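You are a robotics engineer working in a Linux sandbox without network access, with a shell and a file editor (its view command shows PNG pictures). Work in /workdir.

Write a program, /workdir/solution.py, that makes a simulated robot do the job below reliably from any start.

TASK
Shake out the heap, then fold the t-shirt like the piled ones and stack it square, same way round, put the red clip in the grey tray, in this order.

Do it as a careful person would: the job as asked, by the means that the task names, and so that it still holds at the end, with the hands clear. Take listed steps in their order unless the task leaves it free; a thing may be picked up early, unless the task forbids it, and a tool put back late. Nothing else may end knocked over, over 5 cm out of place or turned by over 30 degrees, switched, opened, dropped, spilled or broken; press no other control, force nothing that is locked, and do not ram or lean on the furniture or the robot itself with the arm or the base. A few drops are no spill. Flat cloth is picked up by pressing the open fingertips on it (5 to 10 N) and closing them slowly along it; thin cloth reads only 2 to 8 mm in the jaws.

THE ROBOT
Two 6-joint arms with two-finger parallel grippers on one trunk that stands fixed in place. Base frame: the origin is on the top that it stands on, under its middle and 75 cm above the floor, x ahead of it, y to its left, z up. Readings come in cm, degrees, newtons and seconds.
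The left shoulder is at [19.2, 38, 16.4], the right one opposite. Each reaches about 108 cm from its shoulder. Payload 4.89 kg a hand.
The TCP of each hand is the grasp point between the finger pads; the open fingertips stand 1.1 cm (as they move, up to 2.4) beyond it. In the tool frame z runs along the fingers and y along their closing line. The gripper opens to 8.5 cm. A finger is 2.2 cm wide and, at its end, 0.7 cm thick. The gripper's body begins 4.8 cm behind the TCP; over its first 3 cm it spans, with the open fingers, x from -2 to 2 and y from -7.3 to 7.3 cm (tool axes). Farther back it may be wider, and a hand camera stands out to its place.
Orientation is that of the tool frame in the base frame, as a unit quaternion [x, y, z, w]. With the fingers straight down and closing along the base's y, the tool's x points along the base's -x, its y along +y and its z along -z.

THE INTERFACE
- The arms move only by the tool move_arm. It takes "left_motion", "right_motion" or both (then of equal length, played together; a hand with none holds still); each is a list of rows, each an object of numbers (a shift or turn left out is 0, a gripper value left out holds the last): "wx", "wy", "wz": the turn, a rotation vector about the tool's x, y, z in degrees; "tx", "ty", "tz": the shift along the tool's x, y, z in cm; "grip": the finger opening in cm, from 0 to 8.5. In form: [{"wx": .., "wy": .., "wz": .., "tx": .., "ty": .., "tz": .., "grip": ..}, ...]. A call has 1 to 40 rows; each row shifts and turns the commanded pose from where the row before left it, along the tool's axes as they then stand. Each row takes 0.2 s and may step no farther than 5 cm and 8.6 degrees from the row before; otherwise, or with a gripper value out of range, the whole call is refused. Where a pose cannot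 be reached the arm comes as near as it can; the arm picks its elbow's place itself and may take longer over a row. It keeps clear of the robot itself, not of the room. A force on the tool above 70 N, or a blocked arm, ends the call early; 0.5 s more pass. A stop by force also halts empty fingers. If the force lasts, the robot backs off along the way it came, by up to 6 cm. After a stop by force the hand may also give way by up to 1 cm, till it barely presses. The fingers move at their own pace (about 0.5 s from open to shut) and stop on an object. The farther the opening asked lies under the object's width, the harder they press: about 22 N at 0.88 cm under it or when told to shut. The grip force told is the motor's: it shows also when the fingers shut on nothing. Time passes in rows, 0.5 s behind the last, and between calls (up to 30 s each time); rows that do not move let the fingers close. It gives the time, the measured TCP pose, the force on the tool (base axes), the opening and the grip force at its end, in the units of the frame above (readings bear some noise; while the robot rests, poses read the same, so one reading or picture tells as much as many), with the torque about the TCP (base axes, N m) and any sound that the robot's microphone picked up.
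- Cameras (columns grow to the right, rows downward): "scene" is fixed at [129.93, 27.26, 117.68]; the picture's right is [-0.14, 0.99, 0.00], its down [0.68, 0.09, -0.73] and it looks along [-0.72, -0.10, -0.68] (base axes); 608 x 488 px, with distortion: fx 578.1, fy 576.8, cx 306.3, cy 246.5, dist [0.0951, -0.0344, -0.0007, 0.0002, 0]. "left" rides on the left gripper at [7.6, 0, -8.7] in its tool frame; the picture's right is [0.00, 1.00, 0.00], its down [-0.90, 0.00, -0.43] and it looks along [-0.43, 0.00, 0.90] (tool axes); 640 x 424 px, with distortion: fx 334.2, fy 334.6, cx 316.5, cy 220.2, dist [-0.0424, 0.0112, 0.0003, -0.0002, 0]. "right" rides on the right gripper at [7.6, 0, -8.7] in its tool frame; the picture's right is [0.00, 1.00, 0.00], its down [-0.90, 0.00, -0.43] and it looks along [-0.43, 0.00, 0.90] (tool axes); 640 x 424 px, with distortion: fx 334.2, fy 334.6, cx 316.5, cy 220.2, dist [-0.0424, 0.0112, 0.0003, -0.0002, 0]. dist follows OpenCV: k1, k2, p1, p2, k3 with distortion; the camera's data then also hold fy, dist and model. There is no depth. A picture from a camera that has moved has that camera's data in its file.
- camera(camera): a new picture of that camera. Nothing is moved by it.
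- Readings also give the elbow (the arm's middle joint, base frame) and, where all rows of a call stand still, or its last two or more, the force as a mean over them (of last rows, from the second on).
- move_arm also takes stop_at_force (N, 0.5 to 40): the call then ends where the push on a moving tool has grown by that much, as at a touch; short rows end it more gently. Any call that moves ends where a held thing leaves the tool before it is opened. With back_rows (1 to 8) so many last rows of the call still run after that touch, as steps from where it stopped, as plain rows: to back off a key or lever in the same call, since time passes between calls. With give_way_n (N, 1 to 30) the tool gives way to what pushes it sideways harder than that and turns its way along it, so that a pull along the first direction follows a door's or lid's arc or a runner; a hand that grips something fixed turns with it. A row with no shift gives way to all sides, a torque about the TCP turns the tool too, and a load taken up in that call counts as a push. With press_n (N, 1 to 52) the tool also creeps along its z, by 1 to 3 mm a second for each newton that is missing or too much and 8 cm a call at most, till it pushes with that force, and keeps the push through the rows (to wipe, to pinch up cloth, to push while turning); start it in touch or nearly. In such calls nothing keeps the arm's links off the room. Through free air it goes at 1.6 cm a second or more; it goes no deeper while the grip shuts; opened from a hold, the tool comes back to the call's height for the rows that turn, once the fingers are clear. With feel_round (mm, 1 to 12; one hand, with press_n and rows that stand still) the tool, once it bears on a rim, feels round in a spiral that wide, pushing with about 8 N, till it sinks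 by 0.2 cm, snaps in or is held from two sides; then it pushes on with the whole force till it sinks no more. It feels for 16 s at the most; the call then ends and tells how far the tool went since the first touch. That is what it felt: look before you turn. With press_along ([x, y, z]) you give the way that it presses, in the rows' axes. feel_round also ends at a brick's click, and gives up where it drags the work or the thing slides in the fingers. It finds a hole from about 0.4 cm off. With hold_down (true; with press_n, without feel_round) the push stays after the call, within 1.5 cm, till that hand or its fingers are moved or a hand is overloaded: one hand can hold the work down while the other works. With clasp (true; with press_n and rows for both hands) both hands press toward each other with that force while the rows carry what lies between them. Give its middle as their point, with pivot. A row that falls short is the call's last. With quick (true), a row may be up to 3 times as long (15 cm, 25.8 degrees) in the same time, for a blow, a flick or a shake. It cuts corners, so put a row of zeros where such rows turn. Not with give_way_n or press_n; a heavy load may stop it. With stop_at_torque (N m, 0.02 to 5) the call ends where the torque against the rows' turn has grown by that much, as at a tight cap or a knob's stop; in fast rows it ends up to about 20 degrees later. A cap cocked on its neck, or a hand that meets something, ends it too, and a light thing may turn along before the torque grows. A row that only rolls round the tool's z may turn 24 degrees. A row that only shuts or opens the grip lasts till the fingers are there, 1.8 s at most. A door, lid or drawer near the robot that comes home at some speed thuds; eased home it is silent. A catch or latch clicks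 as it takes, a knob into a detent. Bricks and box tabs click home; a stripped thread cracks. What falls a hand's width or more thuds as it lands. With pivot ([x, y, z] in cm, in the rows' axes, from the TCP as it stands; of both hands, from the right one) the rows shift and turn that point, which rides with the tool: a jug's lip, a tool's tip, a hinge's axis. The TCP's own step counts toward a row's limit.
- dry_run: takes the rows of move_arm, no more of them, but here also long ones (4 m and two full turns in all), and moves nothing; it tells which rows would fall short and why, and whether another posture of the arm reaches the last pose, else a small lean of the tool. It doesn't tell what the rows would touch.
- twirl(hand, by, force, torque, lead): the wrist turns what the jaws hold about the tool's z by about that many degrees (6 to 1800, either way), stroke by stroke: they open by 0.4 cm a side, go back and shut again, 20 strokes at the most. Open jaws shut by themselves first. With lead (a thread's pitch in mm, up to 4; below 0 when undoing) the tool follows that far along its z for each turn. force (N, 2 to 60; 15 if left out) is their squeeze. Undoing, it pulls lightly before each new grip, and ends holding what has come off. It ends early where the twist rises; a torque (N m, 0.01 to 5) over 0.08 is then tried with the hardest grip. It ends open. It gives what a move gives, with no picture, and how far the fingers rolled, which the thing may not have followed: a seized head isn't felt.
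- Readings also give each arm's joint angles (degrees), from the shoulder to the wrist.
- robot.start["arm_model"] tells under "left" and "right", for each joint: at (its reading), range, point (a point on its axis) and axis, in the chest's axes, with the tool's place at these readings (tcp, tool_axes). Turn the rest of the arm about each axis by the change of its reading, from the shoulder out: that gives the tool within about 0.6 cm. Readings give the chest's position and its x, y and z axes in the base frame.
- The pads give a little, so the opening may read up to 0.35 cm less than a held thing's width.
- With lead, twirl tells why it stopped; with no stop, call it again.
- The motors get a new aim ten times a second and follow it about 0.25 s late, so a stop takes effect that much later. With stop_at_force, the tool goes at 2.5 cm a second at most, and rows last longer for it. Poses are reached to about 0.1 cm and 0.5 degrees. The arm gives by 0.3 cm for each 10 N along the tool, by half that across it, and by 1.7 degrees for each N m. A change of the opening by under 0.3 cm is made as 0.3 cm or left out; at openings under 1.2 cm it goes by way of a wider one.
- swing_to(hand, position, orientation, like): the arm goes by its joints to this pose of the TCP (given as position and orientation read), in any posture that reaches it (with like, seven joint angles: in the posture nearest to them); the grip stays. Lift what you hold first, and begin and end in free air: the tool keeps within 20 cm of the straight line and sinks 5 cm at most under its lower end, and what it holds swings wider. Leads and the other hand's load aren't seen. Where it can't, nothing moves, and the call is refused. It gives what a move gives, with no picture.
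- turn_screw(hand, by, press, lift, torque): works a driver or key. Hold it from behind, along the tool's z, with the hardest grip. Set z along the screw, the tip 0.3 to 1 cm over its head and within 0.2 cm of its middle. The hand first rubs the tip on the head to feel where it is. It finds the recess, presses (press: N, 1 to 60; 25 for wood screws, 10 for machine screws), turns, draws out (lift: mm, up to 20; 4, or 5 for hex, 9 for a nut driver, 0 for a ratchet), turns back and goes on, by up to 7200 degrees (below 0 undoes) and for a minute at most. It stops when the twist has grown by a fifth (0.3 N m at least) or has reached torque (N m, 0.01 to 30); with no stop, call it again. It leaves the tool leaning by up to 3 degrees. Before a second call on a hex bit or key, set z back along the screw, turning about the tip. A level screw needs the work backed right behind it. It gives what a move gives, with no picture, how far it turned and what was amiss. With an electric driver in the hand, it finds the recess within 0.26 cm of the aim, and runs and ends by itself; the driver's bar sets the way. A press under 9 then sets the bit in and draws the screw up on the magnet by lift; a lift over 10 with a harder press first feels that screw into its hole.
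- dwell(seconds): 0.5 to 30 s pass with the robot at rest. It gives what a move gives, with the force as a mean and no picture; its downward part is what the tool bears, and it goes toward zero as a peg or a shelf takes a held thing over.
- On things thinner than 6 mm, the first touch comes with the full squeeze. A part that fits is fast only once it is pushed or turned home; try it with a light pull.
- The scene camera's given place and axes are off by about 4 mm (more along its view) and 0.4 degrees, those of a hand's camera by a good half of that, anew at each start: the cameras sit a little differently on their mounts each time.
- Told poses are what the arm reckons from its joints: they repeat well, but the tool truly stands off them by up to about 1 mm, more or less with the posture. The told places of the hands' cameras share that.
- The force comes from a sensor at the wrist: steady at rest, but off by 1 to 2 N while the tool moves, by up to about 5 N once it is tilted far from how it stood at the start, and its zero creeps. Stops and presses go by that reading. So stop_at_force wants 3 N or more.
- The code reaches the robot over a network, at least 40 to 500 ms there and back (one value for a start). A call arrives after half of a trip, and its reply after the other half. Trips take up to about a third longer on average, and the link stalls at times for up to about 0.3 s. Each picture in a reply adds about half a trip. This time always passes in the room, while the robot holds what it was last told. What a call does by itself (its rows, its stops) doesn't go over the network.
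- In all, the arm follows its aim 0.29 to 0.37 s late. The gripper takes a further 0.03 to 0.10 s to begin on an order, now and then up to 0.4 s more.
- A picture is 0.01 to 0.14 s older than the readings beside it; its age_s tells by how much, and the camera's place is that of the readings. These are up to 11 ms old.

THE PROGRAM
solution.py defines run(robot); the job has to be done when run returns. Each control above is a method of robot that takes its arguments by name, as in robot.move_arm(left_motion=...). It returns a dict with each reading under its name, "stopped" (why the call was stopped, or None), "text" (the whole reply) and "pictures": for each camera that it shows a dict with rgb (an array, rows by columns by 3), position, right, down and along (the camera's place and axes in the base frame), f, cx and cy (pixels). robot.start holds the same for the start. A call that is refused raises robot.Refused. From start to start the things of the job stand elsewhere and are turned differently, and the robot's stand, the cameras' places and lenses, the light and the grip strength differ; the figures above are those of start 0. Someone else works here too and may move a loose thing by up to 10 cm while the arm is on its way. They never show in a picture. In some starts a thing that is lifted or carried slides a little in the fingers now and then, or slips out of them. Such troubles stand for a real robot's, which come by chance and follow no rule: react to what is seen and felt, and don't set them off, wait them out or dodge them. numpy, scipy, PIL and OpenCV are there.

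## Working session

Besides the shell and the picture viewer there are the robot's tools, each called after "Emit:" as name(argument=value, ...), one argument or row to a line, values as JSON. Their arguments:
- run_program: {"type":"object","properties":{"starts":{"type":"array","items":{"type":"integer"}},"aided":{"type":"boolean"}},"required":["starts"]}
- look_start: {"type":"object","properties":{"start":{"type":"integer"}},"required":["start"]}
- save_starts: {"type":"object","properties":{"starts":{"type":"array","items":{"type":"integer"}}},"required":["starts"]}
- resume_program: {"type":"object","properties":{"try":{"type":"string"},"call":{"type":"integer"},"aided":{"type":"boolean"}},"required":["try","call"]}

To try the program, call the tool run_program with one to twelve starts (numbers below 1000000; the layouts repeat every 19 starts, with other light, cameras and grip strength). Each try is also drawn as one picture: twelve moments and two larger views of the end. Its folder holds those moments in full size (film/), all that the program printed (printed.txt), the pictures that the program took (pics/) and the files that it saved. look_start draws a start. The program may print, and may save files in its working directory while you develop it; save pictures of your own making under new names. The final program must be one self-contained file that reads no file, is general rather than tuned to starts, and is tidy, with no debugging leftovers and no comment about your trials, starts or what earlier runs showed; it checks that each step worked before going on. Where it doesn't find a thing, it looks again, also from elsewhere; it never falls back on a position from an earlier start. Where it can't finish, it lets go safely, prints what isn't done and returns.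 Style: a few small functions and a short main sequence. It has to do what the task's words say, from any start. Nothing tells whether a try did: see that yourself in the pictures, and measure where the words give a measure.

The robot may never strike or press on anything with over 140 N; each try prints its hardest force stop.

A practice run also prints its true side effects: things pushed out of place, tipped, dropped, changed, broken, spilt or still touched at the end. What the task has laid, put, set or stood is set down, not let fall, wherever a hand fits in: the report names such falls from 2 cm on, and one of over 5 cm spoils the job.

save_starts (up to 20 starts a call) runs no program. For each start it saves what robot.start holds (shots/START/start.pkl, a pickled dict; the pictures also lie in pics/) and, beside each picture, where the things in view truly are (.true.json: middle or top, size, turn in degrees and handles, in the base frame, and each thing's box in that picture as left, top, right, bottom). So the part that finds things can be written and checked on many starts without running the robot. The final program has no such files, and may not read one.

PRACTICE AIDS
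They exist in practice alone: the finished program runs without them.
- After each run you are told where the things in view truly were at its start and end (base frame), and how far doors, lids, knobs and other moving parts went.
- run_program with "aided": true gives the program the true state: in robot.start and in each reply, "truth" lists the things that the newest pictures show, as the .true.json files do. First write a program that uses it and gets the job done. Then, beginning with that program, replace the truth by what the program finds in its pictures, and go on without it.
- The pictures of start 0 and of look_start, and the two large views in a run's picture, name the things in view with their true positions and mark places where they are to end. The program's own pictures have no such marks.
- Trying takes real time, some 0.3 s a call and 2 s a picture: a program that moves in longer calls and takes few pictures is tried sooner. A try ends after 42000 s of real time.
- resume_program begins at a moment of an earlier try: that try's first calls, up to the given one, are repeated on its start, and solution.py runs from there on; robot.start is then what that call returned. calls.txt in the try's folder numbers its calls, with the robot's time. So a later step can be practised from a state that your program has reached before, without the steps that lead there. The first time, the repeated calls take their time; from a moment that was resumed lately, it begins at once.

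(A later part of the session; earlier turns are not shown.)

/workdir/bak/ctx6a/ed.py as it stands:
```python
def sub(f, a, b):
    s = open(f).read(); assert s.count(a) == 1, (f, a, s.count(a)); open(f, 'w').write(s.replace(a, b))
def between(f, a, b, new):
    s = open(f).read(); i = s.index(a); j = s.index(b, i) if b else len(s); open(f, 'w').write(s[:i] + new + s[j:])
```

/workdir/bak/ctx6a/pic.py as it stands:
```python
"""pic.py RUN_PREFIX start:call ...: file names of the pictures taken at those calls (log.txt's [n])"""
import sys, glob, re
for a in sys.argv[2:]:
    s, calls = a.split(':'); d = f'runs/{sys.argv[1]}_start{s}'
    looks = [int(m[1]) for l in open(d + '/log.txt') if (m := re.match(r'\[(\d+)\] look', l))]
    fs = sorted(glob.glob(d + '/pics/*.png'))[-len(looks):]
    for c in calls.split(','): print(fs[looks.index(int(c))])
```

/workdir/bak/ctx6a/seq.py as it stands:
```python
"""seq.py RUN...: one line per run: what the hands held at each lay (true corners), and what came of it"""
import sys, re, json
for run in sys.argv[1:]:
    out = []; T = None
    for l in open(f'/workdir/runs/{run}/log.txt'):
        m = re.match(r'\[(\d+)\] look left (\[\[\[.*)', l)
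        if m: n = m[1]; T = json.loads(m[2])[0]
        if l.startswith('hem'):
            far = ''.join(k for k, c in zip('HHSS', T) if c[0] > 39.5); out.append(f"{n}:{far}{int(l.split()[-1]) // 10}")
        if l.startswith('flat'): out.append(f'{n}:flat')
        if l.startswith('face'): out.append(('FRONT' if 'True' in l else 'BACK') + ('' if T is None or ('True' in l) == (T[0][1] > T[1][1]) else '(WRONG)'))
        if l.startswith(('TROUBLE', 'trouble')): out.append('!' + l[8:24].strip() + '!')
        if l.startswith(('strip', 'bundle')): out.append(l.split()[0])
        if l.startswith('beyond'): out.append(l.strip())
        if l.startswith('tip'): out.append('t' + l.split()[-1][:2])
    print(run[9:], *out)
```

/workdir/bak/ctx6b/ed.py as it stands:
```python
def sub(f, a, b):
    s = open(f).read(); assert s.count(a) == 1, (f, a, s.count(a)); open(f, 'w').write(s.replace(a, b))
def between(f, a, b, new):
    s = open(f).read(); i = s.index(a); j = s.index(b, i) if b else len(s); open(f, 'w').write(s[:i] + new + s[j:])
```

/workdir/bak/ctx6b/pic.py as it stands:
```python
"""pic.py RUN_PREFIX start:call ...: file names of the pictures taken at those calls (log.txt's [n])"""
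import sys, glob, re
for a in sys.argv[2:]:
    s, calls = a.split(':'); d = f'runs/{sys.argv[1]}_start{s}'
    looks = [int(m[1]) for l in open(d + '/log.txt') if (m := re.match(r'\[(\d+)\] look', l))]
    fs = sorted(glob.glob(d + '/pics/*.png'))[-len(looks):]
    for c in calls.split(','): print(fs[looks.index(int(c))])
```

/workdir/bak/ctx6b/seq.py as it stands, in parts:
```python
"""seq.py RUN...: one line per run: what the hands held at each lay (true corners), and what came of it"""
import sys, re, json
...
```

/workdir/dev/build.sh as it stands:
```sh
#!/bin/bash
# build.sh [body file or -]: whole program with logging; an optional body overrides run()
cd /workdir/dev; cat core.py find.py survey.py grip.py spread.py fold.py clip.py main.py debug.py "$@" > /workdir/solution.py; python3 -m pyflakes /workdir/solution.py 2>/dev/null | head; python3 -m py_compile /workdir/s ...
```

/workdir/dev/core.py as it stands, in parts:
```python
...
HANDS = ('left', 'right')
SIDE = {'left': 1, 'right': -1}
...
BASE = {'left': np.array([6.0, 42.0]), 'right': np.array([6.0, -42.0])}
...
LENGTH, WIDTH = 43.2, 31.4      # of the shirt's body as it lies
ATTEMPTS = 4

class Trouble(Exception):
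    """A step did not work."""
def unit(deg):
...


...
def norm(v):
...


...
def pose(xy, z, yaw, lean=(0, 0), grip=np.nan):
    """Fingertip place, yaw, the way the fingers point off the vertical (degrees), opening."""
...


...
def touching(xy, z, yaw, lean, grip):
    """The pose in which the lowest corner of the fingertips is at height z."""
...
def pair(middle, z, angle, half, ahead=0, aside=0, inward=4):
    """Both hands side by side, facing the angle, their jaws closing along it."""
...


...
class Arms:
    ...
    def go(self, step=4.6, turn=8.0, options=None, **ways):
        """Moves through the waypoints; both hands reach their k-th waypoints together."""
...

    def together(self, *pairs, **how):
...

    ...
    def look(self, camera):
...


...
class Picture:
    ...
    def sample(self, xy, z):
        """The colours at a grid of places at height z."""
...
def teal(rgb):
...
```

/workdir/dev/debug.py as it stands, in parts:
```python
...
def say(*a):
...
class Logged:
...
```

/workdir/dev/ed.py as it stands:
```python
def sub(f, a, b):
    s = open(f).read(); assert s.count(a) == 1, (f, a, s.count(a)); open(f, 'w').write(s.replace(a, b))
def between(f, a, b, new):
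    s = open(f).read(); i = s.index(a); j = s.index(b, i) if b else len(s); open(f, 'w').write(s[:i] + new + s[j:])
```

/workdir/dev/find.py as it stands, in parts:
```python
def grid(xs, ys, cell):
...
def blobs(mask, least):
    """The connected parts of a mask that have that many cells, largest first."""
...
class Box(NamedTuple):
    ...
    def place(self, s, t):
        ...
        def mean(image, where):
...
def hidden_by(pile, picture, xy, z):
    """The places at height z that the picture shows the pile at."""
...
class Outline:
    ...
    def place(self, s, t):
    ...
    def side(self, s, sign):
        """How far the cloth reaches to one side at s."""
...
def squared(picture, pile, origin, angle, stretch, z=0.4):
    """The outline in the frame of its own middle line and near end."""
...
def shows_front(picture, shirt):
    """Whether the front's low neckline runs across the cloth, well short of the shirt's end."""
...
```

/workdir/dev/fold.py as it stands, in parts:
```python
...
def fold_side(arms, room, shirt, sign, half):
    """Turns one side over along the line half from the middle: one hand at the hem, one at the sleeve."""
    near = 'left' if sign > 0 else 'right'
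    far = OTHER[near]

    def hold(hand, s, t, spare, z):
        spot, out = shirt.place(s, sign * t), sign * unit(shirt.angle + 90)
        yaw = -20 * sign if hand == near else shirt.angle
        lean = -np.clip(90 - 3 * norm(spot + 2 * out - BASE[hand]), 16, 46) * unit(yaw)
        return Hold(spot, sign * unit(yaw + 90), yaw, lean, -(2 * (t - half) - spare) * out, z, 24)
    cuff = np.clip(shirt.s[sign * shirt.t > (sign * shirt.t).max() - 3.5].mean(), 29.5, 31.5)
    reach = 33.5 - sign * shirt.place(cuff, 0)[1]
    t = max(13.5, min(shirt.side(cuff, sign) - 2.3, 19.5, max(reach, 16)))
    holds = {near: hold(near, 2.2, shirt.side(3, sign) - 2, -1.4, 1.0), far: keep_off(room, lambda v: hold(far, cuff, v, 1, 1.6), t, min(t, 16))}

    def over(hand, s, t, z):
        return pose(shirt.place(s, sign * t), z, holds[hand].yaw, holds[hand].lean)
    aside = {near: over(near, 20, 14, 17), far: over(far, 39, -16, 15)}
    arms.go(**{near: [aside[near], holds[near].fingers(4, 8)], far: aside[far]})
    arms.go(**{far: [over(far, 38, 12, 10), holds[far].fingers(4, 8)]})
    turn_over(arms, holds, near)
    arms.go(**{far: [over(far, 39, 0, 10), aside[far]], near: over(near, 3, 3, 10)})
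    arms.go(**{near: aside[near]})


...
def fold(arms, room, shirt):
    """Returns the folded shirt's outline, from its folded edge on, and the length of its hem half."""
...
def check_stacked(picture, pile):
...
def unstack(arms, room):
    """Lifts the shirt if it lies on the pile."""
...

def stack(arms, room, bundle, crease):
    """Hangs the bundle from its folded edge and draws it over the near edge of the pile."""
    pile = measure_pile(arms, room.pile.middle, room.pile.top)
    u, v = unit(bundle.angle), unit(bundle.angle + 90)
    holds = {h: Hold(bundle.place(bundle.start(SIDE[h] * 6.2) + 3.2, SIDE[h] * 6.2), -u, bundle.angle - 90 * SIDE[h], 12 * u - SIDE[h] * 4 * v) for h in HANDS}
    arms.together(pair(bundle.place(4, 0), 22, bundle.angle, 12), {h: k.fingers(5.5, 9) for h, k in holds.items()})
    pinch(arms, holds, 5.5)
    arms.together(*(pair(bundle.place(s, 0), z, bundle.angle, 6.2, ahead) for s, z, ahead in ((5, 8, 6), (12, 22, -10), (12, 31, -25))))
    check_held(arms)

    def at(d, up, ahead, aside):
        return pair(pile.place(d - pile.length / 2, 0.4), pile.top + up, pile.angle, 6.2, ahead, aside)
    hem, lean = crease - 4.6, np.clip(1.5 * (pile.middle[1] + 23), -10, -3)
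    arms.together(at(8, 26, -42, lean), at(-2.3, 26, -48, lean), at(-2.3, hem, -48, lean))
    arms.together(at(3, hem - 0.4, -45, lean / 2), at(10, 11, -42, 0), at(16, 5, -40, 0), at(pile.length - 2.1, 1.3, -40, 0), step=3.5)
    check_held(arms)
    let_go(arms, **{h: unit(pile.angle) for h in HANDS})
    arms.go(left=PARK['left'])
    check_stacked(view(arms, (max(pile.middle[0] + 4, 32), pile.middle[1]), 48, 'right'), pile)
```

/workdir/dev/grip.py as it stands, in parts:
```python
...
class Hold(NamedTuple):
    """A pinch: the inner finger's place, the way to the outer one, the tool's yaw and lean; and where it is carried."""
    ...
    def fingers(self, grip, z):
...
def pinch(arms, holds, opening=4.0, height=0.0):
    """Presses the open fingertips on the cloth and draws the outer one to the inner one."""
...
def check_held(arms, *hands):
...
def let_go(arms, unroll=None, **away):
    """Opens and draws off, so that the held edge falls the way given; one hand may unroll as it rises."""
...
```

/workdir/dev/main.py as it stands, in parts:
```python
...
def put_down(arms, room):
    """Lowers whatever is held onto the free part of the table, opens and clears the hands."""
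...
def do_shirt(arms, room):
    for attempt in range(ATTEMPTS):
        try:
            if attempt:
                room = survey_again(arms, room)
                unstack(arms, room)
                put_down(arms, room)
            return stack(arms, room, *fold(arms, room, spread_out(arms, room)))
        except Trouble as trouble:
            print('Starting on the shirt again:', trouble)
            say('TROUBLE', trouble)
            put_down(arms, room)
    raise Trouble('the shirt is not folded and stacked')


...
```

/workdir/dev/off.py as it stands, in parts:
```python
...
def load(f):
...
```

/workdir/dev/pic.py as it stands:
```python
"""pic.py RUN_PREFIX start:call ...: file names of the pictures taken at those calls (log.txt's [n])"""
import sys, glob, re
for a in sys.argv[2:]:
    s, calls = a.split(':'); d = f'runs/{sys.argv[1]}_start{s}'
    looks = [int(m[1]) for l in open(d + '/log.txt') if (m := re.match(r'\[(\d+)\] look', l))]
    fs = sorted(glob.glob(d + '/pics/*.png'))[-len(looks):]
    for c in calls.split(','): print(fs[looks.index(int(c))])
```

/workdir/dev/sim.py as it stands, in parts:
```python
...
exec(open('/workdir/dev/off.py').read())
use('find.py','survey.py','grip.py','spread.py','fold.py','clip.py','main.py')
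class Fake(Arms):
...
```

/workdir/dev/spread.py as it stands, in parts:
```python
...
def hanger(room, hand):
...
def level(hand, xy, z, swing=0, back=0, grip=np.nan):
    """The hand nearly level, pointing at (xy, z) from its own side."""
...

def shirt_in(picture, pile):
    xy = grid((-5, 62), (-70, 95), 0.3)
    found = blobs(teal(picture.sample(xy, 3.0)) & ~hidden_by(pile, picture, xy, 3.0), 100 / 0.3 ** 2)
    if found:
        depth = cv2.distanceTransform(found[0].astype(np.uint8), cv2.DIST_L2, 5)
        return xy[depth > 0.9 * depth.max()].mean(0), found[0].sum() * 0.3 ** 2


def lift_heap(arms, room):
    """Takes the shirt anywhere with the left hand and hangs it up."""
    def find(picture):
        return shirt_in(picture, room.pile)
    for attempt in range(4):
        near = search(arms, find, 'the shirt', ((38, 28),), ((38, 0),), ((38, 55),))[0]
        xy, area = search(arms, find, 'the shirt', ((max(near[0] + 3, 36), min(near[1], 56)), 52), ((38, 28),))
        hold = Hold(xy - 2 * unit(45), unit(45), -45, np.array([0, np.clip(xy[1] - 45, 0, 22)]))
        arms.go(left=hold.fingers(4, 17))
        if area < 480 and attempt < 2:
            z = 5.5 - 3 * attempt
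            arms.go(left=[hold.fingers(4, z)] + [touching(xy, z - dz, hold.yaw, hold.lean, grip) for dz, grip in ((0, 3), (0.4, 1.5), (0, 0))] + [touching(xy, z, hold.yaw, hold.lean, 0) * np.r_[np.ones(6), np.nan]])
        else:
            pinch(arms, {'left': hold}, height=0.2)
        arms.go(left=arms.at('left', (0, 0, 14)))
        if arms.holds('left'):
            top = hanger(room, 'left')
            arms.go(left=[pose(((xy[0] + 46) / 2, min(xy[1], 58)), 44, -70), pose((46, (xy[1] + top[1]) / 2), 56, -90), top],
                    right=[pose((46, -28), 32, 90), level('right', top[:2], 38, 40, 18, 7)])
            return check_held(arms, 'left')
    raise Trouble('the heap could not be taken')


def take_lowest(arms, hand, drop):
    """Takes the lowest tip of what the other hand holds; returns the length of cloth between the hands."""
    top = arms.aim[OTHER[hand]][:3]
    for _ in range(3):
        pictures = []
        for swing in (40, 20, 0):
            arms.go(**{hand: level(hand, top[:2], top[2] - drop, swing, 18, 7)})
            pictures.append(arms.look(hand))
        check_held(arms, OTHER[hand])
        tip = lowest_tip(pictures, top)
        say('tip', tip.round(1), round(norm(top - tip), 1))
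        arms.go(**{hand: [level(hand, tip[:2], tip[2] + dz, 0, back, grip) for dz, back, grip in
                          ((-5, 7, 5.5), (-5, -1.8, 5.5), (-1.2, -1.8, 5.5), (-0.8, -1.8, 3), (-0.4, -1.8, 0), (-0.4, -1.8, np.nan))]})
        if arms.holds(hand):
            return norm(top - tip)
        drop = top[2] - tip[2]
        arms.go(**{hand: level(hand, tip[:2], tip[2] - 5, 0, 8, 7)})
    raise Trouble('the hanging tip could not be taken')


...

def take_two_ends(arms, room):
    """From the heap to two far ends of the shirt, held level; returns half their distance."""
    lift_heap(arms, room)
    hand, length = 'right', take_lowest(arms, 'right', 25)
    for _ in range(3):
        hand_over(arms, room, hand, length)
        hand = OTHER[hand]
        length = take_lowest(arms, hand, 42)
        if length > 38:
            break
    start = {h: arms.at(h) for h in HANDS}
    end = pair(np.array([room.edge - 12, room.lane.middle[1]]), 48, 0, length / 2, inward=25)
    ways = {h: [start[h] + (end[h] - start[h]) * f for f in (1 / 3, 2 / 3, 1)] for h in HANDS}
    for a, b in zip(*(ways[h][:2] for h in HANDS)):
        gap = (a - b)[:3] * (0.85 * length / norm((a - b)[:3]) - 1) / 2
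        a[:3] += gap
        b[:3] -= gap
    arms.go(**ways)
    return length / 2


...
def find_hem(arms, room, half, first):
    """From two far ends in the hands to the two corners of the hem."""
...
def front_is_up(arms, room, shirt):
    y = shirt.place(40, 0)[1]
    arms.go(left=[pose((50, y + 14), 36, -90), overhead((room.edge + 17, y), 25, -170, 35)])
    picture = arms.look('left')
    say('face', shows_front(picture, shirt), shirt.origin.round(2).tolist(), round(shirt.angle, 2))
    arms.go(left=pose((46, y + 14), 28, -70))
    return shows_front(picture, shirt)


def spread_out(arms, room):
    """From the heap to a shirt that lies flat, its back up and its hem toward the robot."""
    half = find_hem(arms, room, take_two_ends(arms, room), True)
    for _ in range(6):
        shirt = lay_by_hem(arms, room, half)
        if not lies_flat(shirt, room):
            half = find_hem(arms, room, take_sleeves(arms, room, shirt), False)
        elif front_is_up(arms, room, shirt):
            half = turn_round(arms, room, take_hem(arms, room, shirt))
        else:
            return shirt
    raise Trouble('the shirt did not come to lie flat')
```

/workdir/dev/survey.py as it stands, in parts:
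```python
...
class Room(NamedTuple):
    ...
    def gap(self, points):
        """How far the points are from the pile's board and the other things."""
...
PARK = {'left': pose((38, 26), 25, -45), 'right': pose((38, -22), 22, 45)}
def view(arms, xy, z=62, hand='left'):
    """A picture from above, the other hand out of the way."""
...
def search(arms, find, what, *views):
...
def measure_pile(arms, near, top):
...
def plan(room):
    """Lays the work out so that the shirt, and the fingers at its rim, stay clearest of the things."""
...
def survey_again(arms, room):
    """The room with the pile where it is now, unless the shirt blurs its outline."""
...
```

```bash
cd /workdir/dev; python3 - <<'E'
from ed import *
between('fold.py', "def stack(arms", None, '''def stack(arms, room, bundle, crease):
    """Hangs the bundle from its folded edge and draws it over the near edge of the pile."""
    pile = measure_pile(arms, room.pile.middle, room.pile.top)
    u, v = unit(bundle.angle), unit(bundle.angle + 90)
    holds = {h: Hold(bundle.place(bundle.start(SIDE[h] * 6.2) + 4, SIDE[h] * 6.2), -u, bundle.angle - 90 * SIDE[h], 12 * u - SIDE[h] * 4 * v) for h in HANDS}
    arms.together(pair(bundle.place(4, 0), 22, bundle.angle, 12), {h: k.fingers(6.3, 9) for h, k in holds.items()})
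    pinch(arms, holds, 6.3)
    arms.together(*(pair(bundle.place(s, 0), z, bundle.angle, 6.2, ahead) for s, z, ahead in ((5, 8, 6), (12, 22, -10), (12, 31, -25))))
    check_held(arms)

    def at(d, up, ahead, aside):
        return pair(pile.place(d - pile.length / 2, 0), pile.top + up, pile.angle, 6.2, ahead, aside)
    cramped = np.clip((27 - norm(at(-2.3, 0, 0, 0)['left'][:2] - 6.2 * unit(pile.angle + 90) - BASE['right'])) / 13, 0, 1)
    hem, start, aside = crease - 5.2, 1.5 * cramped - 2.3, -3 - 17 * cramped
    arms.together(at(8, 26, -42, aside), at(start, 24, -48, aside))
    with suppress(Trouble):
        arms.together(at(start, hem, -48, aside), step=2)
    arms.together(at(3, hem - 0.4, -45, aside / 2), at(9.5, 10.5, -42, 0), at(15.3, 5, -40, 0), at(pile.length - 3, 1.3, -40, 0), step=3.5)
    check_held(arms)
    let_go(arms, **{h: unit(pile.angle) for h in HANDS})
    arms.go(left=PARK['left'])
    check_stacked(view(arms, (max(pile.middle[0] + 4, 32), pile.middle[1]), 48, 'right'), pile)
''')
sub('fold.py', "norm(at(-2.3, 0, 0, 0)['left'][:2] - 6.2 * unit(pile.angle + 90) - BASE['right'])) / 13", "norm(pile.place(-pile.length / 2, 0) - BASE['right'])) / 13")
sub('fold.py', "cramped = np.clip((27 -", "cramped = np.clip((29 -")
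E
cd ..; python3 dev/seq.py $(cd runs; ls -d 038_*)
```

```text
57 t25 t44 41:HS77 54:SS79 66:flat BACK strip bundle beyond [0.1 0.  0.3 1.9]
58 t25 t43 t43 51:HS90 64:HS50 !the hem did not! t28 t39 115:HS71 128:SS81 140:flat BACK strip bundle beyond [ 0.8  0.2 -0.1  1. ]
59 t23 t21 t40 51:HSS46 64:HS96 77:HHS45 !the hem did not! t33 t40 128:HS51 141:HH88 154:HHSS38 !the hem did not! t29 t36 t39 214:HS68 227:HSS50 !the hem did not!
60 t28 t43 41:HS84 54:HS52 !the hem did not! t24 t24 t44 111:HS84 124:HS43 !the hem did not! t27 t26 t43 t42 t42 199:HS69 212:SS103 226:flat BACK strip bundle beyond [1.  0.5 0.8 1.2]
61 t23 t44 41:HS60 54:S84 66:flat BACK strip bundle beyond [-0.1  0.6  0.8  2.4]
63 t28 t44 41:HS87 58:HSS50 !the hem did not! t25 t42 109:HSS49 122:HS110 135:HS94 !the hem did not! t24 t39 181:HS64 194:SS106 206:flat FRONT 219:HS75 232:flat 245:HS72 !the fingers did! !the clip was not!
64 t24 t21 t41 51:HS83 64:HS46 !the hem did not! t26 t43 122:HS62 135:SS107 149:flat FRONT 162:HS74 !an arm fell shor! t34 t31 t41 217:HS97 230:HSS50 !the hem did not!
65 t24 t41 43:HS87 56:HS46 !the hem did not! t26 t41 107:HS71 120:SS105 132:flat BACK strip bundle beyond [0.3 0.1 1.6 1.2]
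66 t25 t42 43:HS79 !the cloth slippe! t51 t45 t42 106:HS71 119:SS106 133:flat BACK strip bundle beyond [-0.6  0.6  2.1  0.4]
68 t23 t45 41:HS72 54:SS90 66:flat BACK strip bundle beyond [0.3 0.1 1.7 1.3]
70 t22 t45 41:SS101 53:flat !the shirt is not! !the shirt was no! !the shirt was no!
71 t23 t43 41:HS71 !the cloth slippe! t52 t44 t40 104:HHSS42 117:HHSS39 !the hem did not! t26 t40 168:HS57 181:HS103 194:HS98 !the hem did not!
```

```bash
cd /workdir; grep -n "look left" runs/040_start67/log.txt | sed -n '8,60p' | cut -c1-90 | awk 'NR%3==0' | head -20; python3 dev/orth.py 4 6 56 -18 36 0.16 0.5 $(python3 dev/pic.py 040 67:180,226,239,314)
```

```text
80:[70] look left [[[12,-7,0],[12,25,0],[45,31,1],[48,-10,1]],0.92]
143:[123] look left [[[35,4,0],[37,14,0],[35,9,1],[36,7,0]],0.16]
172:[150] look left [[[52,6,41],[49,6,40],[48,7,48],[33,8,52]],0.14]
192:[168] look left [[[48,3,37],[46,4,36],[39,5,52],[36,15,54]],0.13]
224:[193] look left [[[43,22,0],[41,23,0],[38,2,0],[32,2,0]],0.39]
246:[214] look left [[[41,16,51],[41,12,65],[38,16,35],[42,4,28]],0.13]
275:[239] look left [[[39,-1,3],[44,-8,0],[33,0,0],[43,30,0]],0.35]
300:[259] look left [[[39,-1,3],[44,-8,0],[33,0,0],[43,30,0]],0.35]
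320:[278] look left [[[44,9,62],[39,10,66],[49,9,36],[34,9,33]],0.14]
349:[304] look left [[[40,14,58],[38,14,57],[45,11,29],[34,6,30]],0.13]
367:[319] look left [[[44,-1,0],[44,0,3],[39,23,0],[33,26,0]],0.37]
384:[332] look left [[[44,-1,0],[44,0,3],[39,23,0],[33,26,0]],0.37]
```

View /workdir/view/a.png

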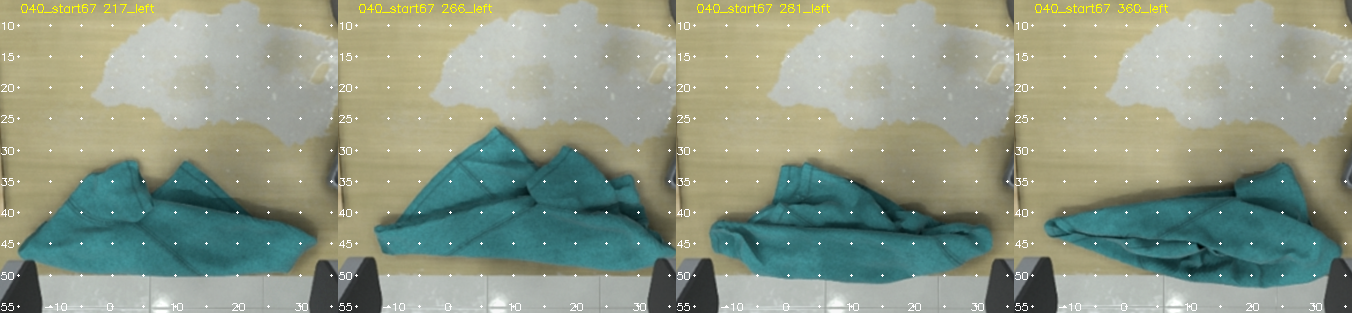

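```bash
cd /workdir/dev; python3 - <<'E'
from ed import *
between('spread.py', "def shirt_in(", "def take_lowest(", '''def shirt_in(picture, room):
    """The shirt's middle, the place that juts out farthest from its long axis, and its area."""
    xy = grid((-5, 62), (-70, 95), 0.3)
    found = blobs(teal(picture.sample(xy, 3.0)) & ~hidden_by(room.pile, picture, xy, 3.0), 100 / 0.3 ** 2)
    if not found:
        return None
    depth = 0.3 * cv2.distanceTransform(found[0].astype(np.uint8), cv2.DIST_L2, 5)
    middle = xy[depth > 0.9 * depth.max()].mean(0)
    inner = np.vstack([middle, xy[(depth > 1.5) & (room.gap(xy) > 4) & (20 < xy[..., 0]) & (xy[..., 0] < room.edge - 5)]])
    across = (inner - middle) @ np.linalg.eigh(np.cov(xy[found[0]].T))[1][:, 0]
    return middle, inner[abs(across).argmax()], found[0].sum() * 0.3 ** 2


def grab(arms, hold, z):
    """Closes the left hand on a heap of loose cloth, with the fingertips at height z."""
    middle = hold.spot + 2 * hold.out
    arms.go(left=[touching(middle, z - dz, hold.yaw, hold.lean, grip) for dz, grip in ((0, 4), (0, 3), (0.4, 1.5), (0, 0))])


def lift_heap(arms, room, by_tip):
    """Takes the shirt with the left hand and hangs it up."""
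    def find(picture):
        return shirt_in(picture, room)
    for attempt in range(4):
        near = search(arms, find, 'the shirt', ((38, 28),), ((38, 0),), ((38, 55),))[0]
        middle, tip, area = search(arms, find, 'the shirt', ((max(near[0] + 3, 36), min(near[1], 56)), 52), ((38, 28),))
        xy = tip if by_tip and not attempt else middle
        say('heap', middle.round(1), tip.round(1), round(area))
        hold = Hold(xy - 2 * unit(45), unit(45), -45, np.array([0, np.clip(xy[1] - 45, 0, 22)]))
        arms.go(left=hold.fingers(4, 17))
        if xy is middle and area < 480 and attempt < 2:
            grab(arms, hold, 5.5 - 3 * attempt)
        else:
            pinch(arms, {'left': hold}, height=0.2)
        arms.go(left=arms.at('left', (0, 0, 14)))
        if arms.holds('left'):
            top = hanger(room, 'left')
            arms.go(left=[pose(((xy[0] + 46) / 2, min(xy[1], 58)), 44, -70), pose((46, (xy[1] + top[1]) / 2), 56, -90), top],
                    right=[pose((46, -28), 32, 90), level('right', top[:2], 38, 40, 18, 7)])
            return check_held(arms, 'left')
    raise Trouble('the heap could not be taken')


''')
sub('spread.py', '''((0, 4), (0, 3), (0.4, 1.5), (0, 0))])''', '''((0, 4), (0, 3), (0.4, 1.5), (0, 0), (0, 0))])''')
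sub('spread.py', "def take_two_ends(arms, room):", "def take_two_ends(arms, room, by_tip):")
sub('spread.py', "    lift_heap(arms, room)\n    hand, length = 'right', take_lowest(arms, 'right', 25)", "    lift_heap(arms, room, by_tip)\n    hand, length = 'right', take_lowest(arms, 'right', 36 if by_tip else 25)")
sub('spread.py', "def spread_out(arms, room):", "def spread_out(arms, room, by_tip):")
sub('spread.py', "take_two_ends(arms, room), True)", "take_two_ends(arms, room, by_tip), True)")
sub('spread.py', "    say('face', shows_front(picture, shirt), shirt.origin.round(2).tolist(), round(shirt.angle, 2))\n", "    say('face', shows_front(picture, shirt))\n")
sub('main.py', "spread_out(arms, room)))", "spread_out(arms, room, attempt % 3 > 0)))")
sub('core.py', "ATTEMPTS = 4", "ATTEMPTS = 7")
E
grep -n "def subdivide" -A12 core.py | head -0; grep -E "^room" ../runs/040_start67/log.txt; sed -n '/^\[180\]/,/^\[190\]/p' ../runs/040_start67/log.txt | cut -c1-140
cat > t11.py <<'E'
exec(open('sim.py').read())
import subprocess
room=plan(Room(50.2, Box(np.array([27.6,-30.4]),5,21.8,17.8,4.6), []))
for f in subprocess.check_output('cd ..; python3 dev/pic.py 040 67:180,226,239,314 75:43 80:41,112',shell=True,text=True).split():
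    print(f[5:], [np.round(v,1) for v in shirt_in(load('../'+f),room)])
E
python3 t11.py
```

```text
room 50.2 [ 27.6 -30.4] [ 5.4 22.  17.8  4.4] (array([11.,  9.]), 0) 9.0
[180] look left [[[43,22,0],[41,23,0],[38,2,0],[32,2,0]],0.39]
hem [39.  14.3] -15.9 18.9 [-0.8 -0.  -4.6 -0.6 -0.6] [-0.5   0.42 -0.94  0.46] 549
TROUBLE the hem did not come to lie open
[181] t=368 L41.2,9.1,51.0 F-0 w8.53 R38.0,-22.0,24.5 F-0 w3.01 
[182] t=370 L41.2,9.1,51.9 F0 w5.05 R38.0,-22.0,25.5 F-1 w4.99 
[183] t=372 L38.1,25.9,27.4 F-0 w5.05 
[184] t=375 L38.2,25.9,27.4 F-0 w5.05 R35.1,-30.4,36.9 F0 w8.49 
[185] look right [[[43,22,0],[41,23,0],[38,2,0],[32,2,0]],0.39]
pile ends 0.06 0.015
pile again [ 27.7 -30.4] [ 5.3 22.  17.8  4.4]
[186] t=377 R28.7,-30.4,18.7 F1 w0.00 
[187] t=382 R28.7,-30.4,7.3 F1 w0.00 stopped in row 4 (right hand): the force on the tool changed by as much as was asked; the 
[188] t=384 R31.6,-30.4,23.3 F0 w0.00 
pile height 4.63 4.45
[189] t=385 L38.2,25.9,27.4 F-1 w5.05 R31.6,-30.4,23.3 F0 w0.00 
[190] t=386 L38.1,25.9,28.4 F-1 w5.05 R31.7,-30.4,24.4 F0 w5.05 
040_start67/pics/217_left.png [array([42.,  6.]), array([33.7,  2.6]), np.float64(501.5)]
040_start67/pics/266_left.png [array([38.6,  8.1]), array([29.2,  7.4]), np.float64(578.2)]
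040_start67/pics/281_left.png [array([42.3,  6.5]), array([34.3,  3.5]), np.float64(456.4)]
040_start67/pics/360_left.png [array([43.4, 19.8]), array([34.3, 24.2]), np.float64(477.9)]
040_start75/pics/057_left.png [array([41.2, 15.8]), array([34.9, 22.4]), np.float64(426.3)]
040_start80/pics/054_left.png [array([35.5, 21.2]), array([43.3, 34.7]), np.float64(474.8)]
040_start80/pics/139_left.png [array([36.1, 19.8]), array([26.8,  8.3]), np.float64(578.6)]
```

```bash
cd /workdir/dev; cat > b4.py <<'E'
def run(robot):
    arms = Arms(Logged(robot))
    room = plan(Room(50.2, Box(np.array([27.6, -30.4]), 5.4, 22.0, 17.8, 4.45), []))
    for attempt in (1, 2):
        try:
            stack(arms, room, *fold(arms, room, spread_out(arms, room, True)))
            break
        except Trouble as trouble:
            say('TROUBLE', trouble)
            put_down(arms, room)
    else:
        return
    arms.look('scene')
    room = survey_again(arms, room)
    unstack(arms, room); arms.look('scene')
    put_down(arms, room); arms.look('scene')
    half = find_hem(arms, room, take_two_ends(arms, room, True), True)
    put_down(arms, room)
E
./build.sh b4.py
```

```text
(no output)
```

Emit:
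resume_program(
  try="040_start67",
  call=183,
  aided=true,
)

```text
start 67: the program ran to its end; ended at 695 s after 143 calls; force stops 0; side effects: none; picture: runs/044_start67/film.png
truly, at the start (base frame, cm): teal t-shirt middle [26.9, 10.1, 3.7], its own corners (two of the hem, then the upper outer ends) [[18.9, 10.1, 0.2], [26.3, 11.3, 0.1], [31.8, 0.7, 0.1], [21.5, 18.3, 0.1]], the middle of its top edge [35.2, 8.8, 0.5], 19% lying open; red clip middle [33.1, 50.9, 1.6], turned 79.0 degrees; grey tray top [32.9, 39.8, 1.0], turned -22.0 degrees; clip tray middle [32.9, 39.8, 2.0], turned -22.0 degrees; returns board middle [29.6, 45.3, 0.3], turned 89.0 degrees; washcloth middle [17.0, 59.8, 2.2], its own corners [[18.1, 64.6, 0.3], [10.9, 55.8, 0.3], [20.4, 57.7, 3.9], [26.3, 66.8, 0.3]], 28% lying open
truly, at the end (base frame, cm): teal t-shirt middle [28.4, -31.0, 6.3], its own corners (two of the hem, then the upper outer ends) [[19.5, -36.2, 5.0], [19.1, -28.3, 6.6], [24.5, -31.9, 5.9], [23.1, -32.2, 7.0]], the middle of its top edge [17.3, -32.0, 4.9], 27% lying open; red clip middle [33.1, 50.9, 1.6], turned 79.0 degrees; grey tray top [32.9, 39.8, 1.0], turned -22.0 degrees; folded teal t-shirt middle [27.7, -30.4, 3.7], turned 95.0 degrees; folded teal t-shirt middle [27.4, -29.9, 1.6], turned 93.0 degrees; stock board middle [28.3, -29.9, 0.3], turned 94.0 degrees; clip tray middle [32.9, 39.8, 2.0], turned -22.0 degrees; returns board middle [29.6, 45.3, 0.3], turned 89.0 degrees; left drawer of the table middle [30.2, -26.0, -9.5], slid to 0.0 (shut 0.0, open 31.0); right drawer of the table middle [30.2, 34.0, -9.5], slid to 0.0 (shut 0.0, open 31.0)
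truly, parts that move: left drawer of the table slides from 0 (shut) to 310 (open) mm: 0 at the start, 0 to 0 on the way, 0 at the end; right drawer of the table slides from 0 (shut) to 310 (open) mm: 0 at the start, 0 to 0 on the way, 0 at the end; brown mailer left front ear turns from 90 (shut) to 0 (open) degrees: -0 at the start, -0 to -0 on the way, -0 at the end; brown mailer front wall turns from 90 (shut) to 0 (open) degrees: 0 at the start, 0 to 0 on the way, 0 at the end; brown mailer right front ear turns from 90 (shut) to 0 (open) degrees: -0 at the start, -0 to -0 on the way, -0 at the end
```

```bash
cd /workdir; python3 dev/seq.py 044_start67; grep -v "t=" runs/044_start67/log.txt | grep -v look | cut -c1-150; sed -n '/^bundle/,/^beyond/p' runs/044_start67/log.txt | cut -c1-200 | tail -12
```

```text
67 t38 t42 35:HS88 48:SS88 60:flat FRONT 73:HS80 86:flat BACK strip bundle beyond [ 1.4 -0.2  3.1  0.2] !the shirt does n! !the shirt was no!
heap [42.2  7.1] [34.   2.9] 497
tip [44.1 13.9 30. ] 38.4
tip [46.3 13.5 26.4] 42.0
stretch 21.0 22.0 [ 0.4 -0.6 -1.8] [-0.6 -0.9  0.4]
hem [23.9 10.4] -19.5 15.6 [-1.  -3.2 -3.8 -3.8 -0.2] [ 0.56 -0.36  0.88 -0.35] 882
stretch 20.6 22.0 [ 0.7 -1.  -0.6] [-0.7 -0.6 -0.4]
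hem [24.4 11.1] -3.1 15.4 [-0.4 -0.6 -0.4 -0.  -0. ] [ 0.    0.04  0.   -0.  ] 886
flat [10.8  8.7] 0.0 -0.3 0.1 [-0.6 -0.2 -0.  -0.  -0.2] reach -22.2 19.8 41.8 1358
neckline 220 0.109
face True
neckline 220 0.109
hem [30.5  6.9] 88.9 15.6 [-0.4 -0.8 -0.8 -0.8 -0.8] [-0.12  0.04 -0.02  0.02] 805
flat [ 8.6 10.1] -3.0 -0.3 0.1 [-0.  -0.  -0.  -0.  -0.2] reach -19.4 22.0 43.0 1393
neckline 221 0.002
face False
neckline 221 0.002
strip [ 8.6 10.9] -2.7 [7.6, 8.0, 8.0, 8.0, 8.2, 8.0, 8.4, 8.2, 8.4, 8.4, 8.6, 8.6, 8.6, 8.6, 8.6, 8.8, 8.8, 9.2] -10.6 9.0
bundle [30.6  9.9] -2.7 22.0 -10.8 9.2 20.8 [np.float64(-0.0), np.float64(-0.0), np.float64(0.2)]
pile ends 0.056 0.015
beyond [ 1.4 -0.2  3.1  0.2]
TROUBLE the shirt does not lie square on the pile
TROUBLE the shirt was not found
[121] t=654 L31.6,16.2,7.7 F0 w6.32 R30.8,3.4,7.7 F-0 w6.32 
[122] t=655 L31.6,16.2,2.8 F1 w6.32 R30.9,3.3,2.8 F-0 w6.32 
[123] t=657 L34.8,16.0,2.9 F10 w0.78 R33.9,3.4,3.0 F12 w0.81 
[124] t=659 L44.0,15.6,33.3 F-0 w0.71 R43.3,2.9,33.2 F0 w0.68 
[125] t=662 L16.9,-24.2,30.0 F-0 w0.68 R18.3,-36.9,30.2 F-1 w0.68 
[126] t=664 L16.9,-24.2,22.7 F0 w0.68 R18.4,-36.9,23.0 F0 w0.68 
[127] t=667 L36.5,-23.3,7.8 F1 w0.71 R37.8,-35.9,7.8 F3 w0.68 
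[128] t=668 L39.5,-23.0,15.8 F-0 w2.94 R40.9,-35.6,15.8 F-0 w3.01 
[129] t=671 L38.1,26.0,27.5 F-1 w2.94 
[130] t=676 L38.1,26.0,27.5 F-0 w2.94 R35.2,-30.4,37.0 F-0 w8.49 
[131] look right [[[20,-36,5],[19,-28,7],[24,-32,6],[23,-32,7]],0.27,[17.3,-32.0,4.9]]
beyond [ 1.4 -0.2  3.1  0.2]
```

```bash
cd /workdir; grep -n "look" runs/044_start67/log.txt | sed -n '/\[86\]/,/\[131\]/p' | cut -c1-110; sed -n '/^face False/,/^strip/p' runs/044_start67/log.txt | cut -c1-130; python3 dev/orth.py 3 4 58 -16 36 0.125 0.6 $(python3 dev/pic.py 044 67:86,109,117); cp view/a.png view/c.png; python3 dev/orth.py 1 12 44 -46 -14 0.0741 5.5 $(python3 dev/pic.py 044 67:131); python3 -c "
import cv2,numpy as np
a=cv2.imread('view/c.png'); b=cv2.imread('view/a.png'); h=min(a.shape[0],b.shape[0]); cv2.imwrite('view/a.png',np.hstack([a[:h],b[:h]]))"
```

```text
98:[86] look left [[[11,-5,3],[11,24,1],[45,28,2],[43,-7,2]],0.94,[51.7,8.0,-0.5]]
101:[88] look left [[[11,-5,3],[11,24,1],[45,28,2],[43,-7,2]],0.94,[51.7,8.0,-0.5]]
125:[109] look left [[[10,11,2],[9,13,1],[44,8,3],[43,8,2]],0.5,[51.3,8.1,0.0]]
134:[117] look left [[[51,8,1],[51,10,2],[44,8,2],[43,8,1]],0.27,[51.3,8.1,0.0]]
137:[119] look right [[[51,8,1],[51,10,2],[44,8,2],[43,8,1]],0.27,[51.3,8.1,0.0]]
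150:[131] look right [[[20,-36,5],[19,-28,7],[24,-32,6],[23,-32,7]],0.27,[17.3,-32.0,4.9]]
face False
[89] t=584 L46.0,22.2,30.6 F0 w8.53 
neckline 221 0.002
[90] t=588 L49.1,24.1,17.5 F0 w8.53 R11.2,-5.2,10.5 F0 w4.03 
[91] t=590 L39.7,-9.8,10.7 F0 w4.00 
[92] t=591 L39.7,-9.7,7.6 F0 w4.00 R11.2,-5.2,7.5 F0 w4.03 
[93] t=592 L39.8,-9.8,2.8 F1 w4.00 R11.3,-5.2,2.7 F2 w4.03 
[94] t=594 L39.9,-7.9,2.9 F5 w0.37 R10.6,-3.3,2.8 F7 w0.37 
[95] t=597 L40.7,7.0,4.4 F-0 w0.37 R11.2,8.9,3.8 F-0 w0.37 
[96] t=599 L40.9,10.0,12.4 F-0 w3.01 R11.3,11.2,12.0 F-1 w2.94 
[97] t=601 L49.1,24.1,17.4 F0 w3.01 R11.9,7.4,12.4 F-0 w2.94 
[98] t=602 R28.3,-4.5,19.4 F-1 w2.94 
[99] t=606 L13.7,25.1,10.5 F1 w4.00 R47.2,-7.7,17.4 F0 w2.94 
[100] t=608 R41.5,29.3,10.5 F-0 w3.97 
[101] t=609 L13.7,25.1,7.4 F1 w4.00 R41.7,29.4,7.6 F1 w3.97 
[102] t=611 L13.8,25.1,2.6 F4 w4.00 R41.7,29.4,2.8 F3 w3.97 
[103] t=613 L13.2,23.2,2.7 F9 w0.25 R41.6,27.5,2.9 F5 w0.25 
[104] t=615 L12.3,11.6,3.6 F3 w0.25 R40.6,7.5,4.1 F1 w0.25 
[105] t=617 L12.3,9.1,11.9 F1 w3.04 R40.4,4.5,12.0 F0 w3.01 
[106] t=619 L13.3,12.6,11.9 F1 w3.04 R47.3,-8.1,17.0 F0 w3.01 
[107] t=621 L30.8,22.6,19.0 F0 w3.04 
[108] t=625 L41.1,9.0,51.0 F0 w8.53 R38.0,-21.9,24.6 F-1 w3.01 
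[109] look left [[[10,11,2],[9,13,1],[44,8,3],[43,8,2]],0.5,[51.3,8.1,0.0]]
strip [ 8.6 10.9] -2.7 [7.6, 8.0, 8.0, 8.0, 8.2, 8.0, 8.4, 8.2, 8.4, 8.4, 8.6, 8.6, 8.6, 8.6, 8.6, 8.8, 8.8, 9.2] -10.6 9.0
```

View /workdir/view/a.png

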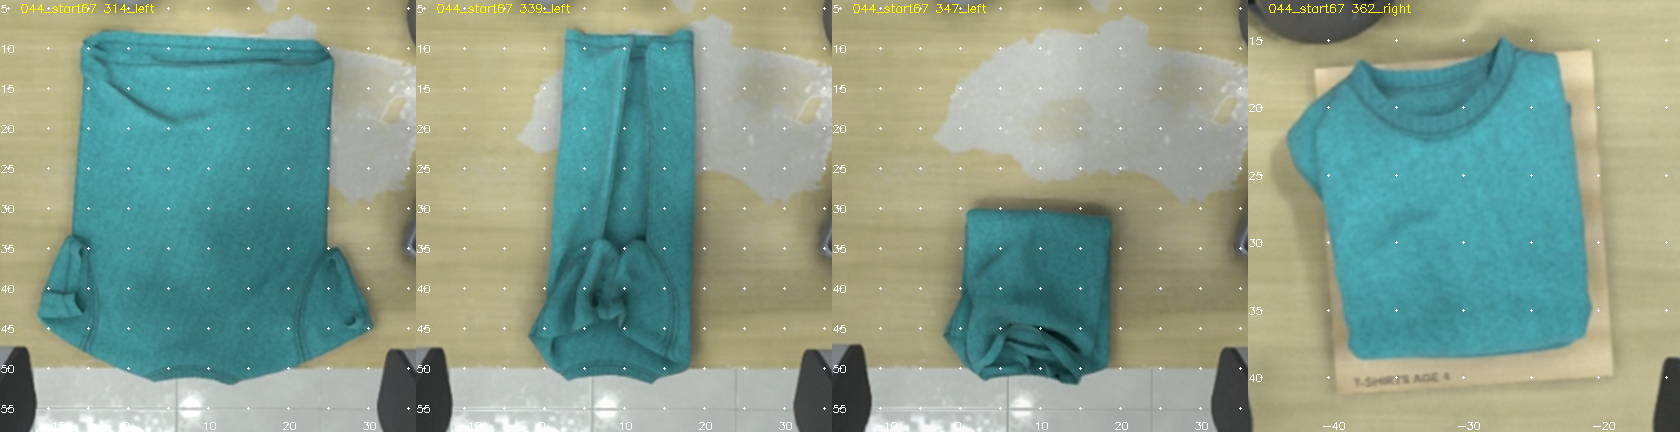

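```bash
cd /workdir/dev; sed -n '266,272p' ../runs/044_start67/calls.txt; python3 - <<'E'
from ed import *
sub('fold.py', "def hold(hand, s, t, spare, z):", "def hold(hand, s, t, spare, back, z):")
sub('fold.py', "-(2 * (t - half) - spare) * out, z, 24)", "-(2 * (t - half) - spare) * out - back * unit(shirt.angle), z, 24)")
sub('fold.py', "shirt.side(3, sign) - 2, -1.4, 1.0)", "shirt.side(3, sign) - 2, -1.1, 0, 1.0)")
sub('fold.py', "hold(far, cuff, v, 1, 1.6)", "hold(far, cuff, v, 0.3, 1.5, 1.6)")
E
cat > b4.py <<'E'
def run(robot):
    arms = Arms(Logged(robot))
    room = plan(Room(50.2, Box(np.array([27.6, -30.4]), 5.4, 22.0, 17.8, 4.45), []))
    shirt = squared(arms.look('left'), room.pile, room.lane.middle, room.lane.angle, (3, 20))
    try:
        stack(arms, room, *fold(arms, room, shirt))
    except Trouble as trouble:
        say('TROUBLE', trouble)
        put_down(arms, room)
    room = survey_again(arms, room)
    unstack(arms, room); arms.look('scene')
    put_down(arms, room); arms.look('scene')
    half = find_hem(arms, room, take_two_ends(arms, room, True), True)
    put_down(arms, room)
E
./build.sh b4.py
```

```text
266 567.4 s move_arm
267 568.9 s move_arm
268 573.5 s move_arm
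269 573.6 s camera
270 579.8 s move_arm
271 579.9 s camera
272 583.5 s move_arm
```

Emit:
resume_program(
  try="044_start67",
  call=269,
  aided=true,
)

```text
start 67: the program ran to its end; ended at 805 s after 113 calls; force stops 0; side effects: none; picture: runs/045_start67/film.png
truly, at the start (base frame, cm): teal t-shirt middle [26.9, 10.1, 3.7], its own corners (two of the hem, then the upper outer ends) [[18.9, 10.1, 0.2], [26.3, 11.3, 0.1], [31.8, 0.7, 0.1], [21.5, 18.3, 0.1]], the middle of its top edge [35.2, 8.8, 0.5], 19% lying open; red clip middle [33.1, 50.9, 1.6], turned 79.0 degrees; grey tray top [32.9, 39.8, 1.0], turned -22.0 degrees; clip tray middle [32.9, 39.8, 2.0], turned -22.0 degrees; returns board middle [29.6, 45.3, 0.3], turned 89.0 degrees; washcloth middle [17.0, 59.8, 2.2], its own corners [[18.1, 64.6, 0.3], [10.9, 55.8, 0.3], [20.4, 57.7, 3.9], [26.3, 66.8, 0.3]], 28% lying open
truly, at the end (base frame, cm): teal t-shirt middle [35.9, 4.4, 1.1], its own corners (two of the hem, then the upper outer ends) [[23.1, 13.5, 3.9], [25.4, -7.5, 3.2], [38.8, -17.5, 0.5], [37.8, 27.9, 0.1]], the middle of its top edge [33.0, 3.1, 0.6], 45% lying open; red clip middle [33.1, 50.9, 1.6], turned 79.0 degrees; grey tray top [32.9, 39.8, 1.0], turned -22.0 degrees; folded teal t-shirt middle [27.9, -30.3, 3.7], turned 94.0 degrees; folded teal t-shirt middle [27.7, -29.7, 1.6], turned 92.0 degrees; stock board middle [28.3, -29.9, 0.3], turned 94.0 degrees; clip tray middle [32.9, 39.8, 2.0], turned -22.0 degrees; returns board middle [29.6, 45.3, 0.3], turned 89.0 degrees; left drawer of the table middle [30.2, -26.0, -9.5], slid to 0.0 (shut 0.0, open 31.0); right drawer of the table middle [30.2, 34.0, -9.5], slid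 to 0.0 (shut 0.0, open 31.0)
truly, parts that move: left drawer of the table slides from 0 (shut) to 310 (open) mm: 0 at the start, 0 to 0 on the way, 0 at the end; right drawer of the table slides from 0 (shut) to 310 (open) mm: 0 at the start, 0 to 0 on the way, 0 at the end; brown mailer right front ear turns from 90 (shut) to 0 (open) degrees: -0 at the start, -0 to -0 on the way, -0 at the end; brown mailer front wall turns from 90 (shut) to 0 (open) degrees: 0 at the start, 0 to 0 on the way, 0 at the end; brown mailer left front ear turns from 90 (shut) to 0 (open) degrees: -0 at the start, -0 to -0 on the way, -0 at the end
```

```bash
cd /workdir; python3 dev/seq.py 045_start67; grep -v "t=" runs/045_start67/log.txt | cut -c1-150 | head -40; sed -n '/^pile height/,/^heap/p' runs/045_start67/log.txt | cut -c1-140
```

```text
67 strip bundle beyond [1.9 0.1 2.4 0.6] t29 t43 92:HS63 105:SS78
[1] look left [[[11,-5,3],[11,24,1],[45,28,2],[43,-7,2]],0.94,[51.7,8.0,-0.5]]
[21] look left [[[10,9,3],[10,14,2],[41,7,4],[40,8,1]],0.52,[51.0,7.8,0.1]]
strip [ 8.5 11.5] -5.4 [8.0, 8.6, 8.4, 8.4, 8.8, 8.6, 9.2, 9.0, 9.2, 9.2, 9.4, 9.4, 9.4, 9.2, 9.2, 9.4, 9.2, 9.2] -9.4 9.4
[29] look left [[[48,5,2],[47,10,4],[41,7,4],[40,9,0]],0.28,[50.8,8.0,0.2]]
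bundle [29.8  9.3] -4.5 21.2 -9.6 9.6 21.4 [np.float64(-0.0), np.float64(-0.2), np.float64(0.2)]
[31] look right [[[48,5,2],[47,10,4],[41,7,4],[40,9,0]],0.28,[50.8,8.0,0.2]]
pile ends 0.059 0.015
[43] look right [[[20,-38,5],[20,-27,6],[24,-32,6],[24,-31,8]],0.29,[16.5,-31.8,4.9]]
beyond [1.9 0.1 2.4 0.6]
[45] look right [[[20,-38,5],[20,-27,6],[24,-32,6],[24,-31,8]],0.29,[16.5,-31.8,4.9]]
pile ends 0.058 0.017
pile again [ 26.8 -31.2] [ 8.1 24.8 20.9  4.4]
pile height 5.45 4.45
[53] look scene [[[31,-34,9],[27,-26,11],[25,-30,37],[24,-29,40]],0.12,[19.7,-29.4,34.2]]
[59] look scene [[[37,16,0],[30,11,0],[36,6,2],[34,6,3]],0.18,[34.5,-0.2,1.6]]
[61] look left [[[37,16,0],[30,11,0],[36,6,2],[34,6,3]],0.18,[34.5,-0.2,1.6]]
[63] look left [[[37,16,0],[30,11,0],[36,6,2],[34,6,3]],0.18,[34.5,-0.2,1.6]]
heap [32.3 11.9] [39.1 16.1] 234
[71] look right [[[46,7,50],[42,10,40],[42,6,37],[45,5,56]],0.12,[37.9,4.8,50.6]]
[73] look right [[[46,7,50],[41,10,40],[42,6,37],[45,5,56]],0.13,[37.8,4.7,50.6]]
[75] look right [[[46,7,50],[41,10,40],[42,5,37],[45,5,56]],0.13,[37.8,4.7,50.6]]
tip [42.2  5.1 38.8] 29.5
[80] look left [[[38,10,22],[34,6,40],[42,7,69],[44,6,27]],0.11,[45.3,16.6,49.8]]
[82] look left [[[37,10,22],[33,6,40],[42,7,69],[44,7,26]],0.11,[45.6,17.0,49.9]]
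[84] look left [[[38,10,22],[33,6,40],[42,7,69],[44,7,26]],0.11,[45.5,17.0,49.9]]
tip [37.6  8.2 24.4] 43.8
[92] look left [[[43,36,0],[30,14,0],[44,-15,0],[26,23,0]],0.45,[32.9,-1.5,0.2]]
hem [34.1  5.1] 25.6 21.7 [-0.  -4.4 -6.4 -3.8 -1. ] [-0.46 -0.74 -0.44 -1.71] 632
stretch 19.0 22.0 [-0.2 -1.6 -0.7] [-0.2  0.3 -0.6]
[105] look left [[[24,20,0],[32,-10,0],[44,-16,0],[43,29,0]],0.54,[39.7,4.7,0.6]]
hem [27.2  4.5] 13.5 15.7 [-0.6 -1.  -1.  -0.6 -0.2] [-0.1   0.14 -0.11  0.11] 785
pile height 5.45 4.45
[49] t=678 R28.0,-30.4,12.8 F0 w4.00 
[50] t=680 R27.9,-30.4,8.0 F4 w4.00 
[51] t=682 R27.9,-28.4,8.1 F4 w0.53 
[52] t=684 R27.9,-28.5,42.0 F-0 w0.47 
[53] look scene [[[31,-34,9],[27,-26,11],[25,-30,37],[24,-29,40]],0.12,[19.7,-29.4,34.2]]
[54] t=685 R27.9,-28.5,42.0 F-1 w0.47 
[55] t=690 L37.8,26.0,27.4 F-1 w3.01 R32.2,8.8,6.6 F0 w0.47 
[56] t=692 R32.2,8.8,4.4 F1 w0.47 stopped in row 1 (right hand): the force on the tool changed by as much as was asked; the 
[57] t=694 L37.8,26.0,28.4 F0 w4.99 R32.1,8.8,18.4 F-1 w5.05 
[58] t=696 R38.0,-22.0,24.3 F-0 w5.05 
[59] look scene [[[37,16,0],[30,11,0],[36,6,2],[34,6,3]],0.18,[34.5,-0.2,1.6]]
[60] t=699 L41.0,27.9,50.8 F-0 w8.53 R38.0,-22.0,24.3 F-0 w5.05 
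[61] look left [[[37,16,0],[30,11,0],[36,6,2],[34,6,3]],0.18,[34.5,-0.2,1.6]]
[62] t=701 L39.0,11.9,40.7 F-1 w8.53 R38.0,-22.0,24.3 F-0 w5.05 
[63] look left [[[37,16,0],[30,11,0],[36,6,2],[34,6,3]],0.18,[34.5,-0.2,1.6]]
heap [32.3 11.9] [39.1 16.1] 234
```

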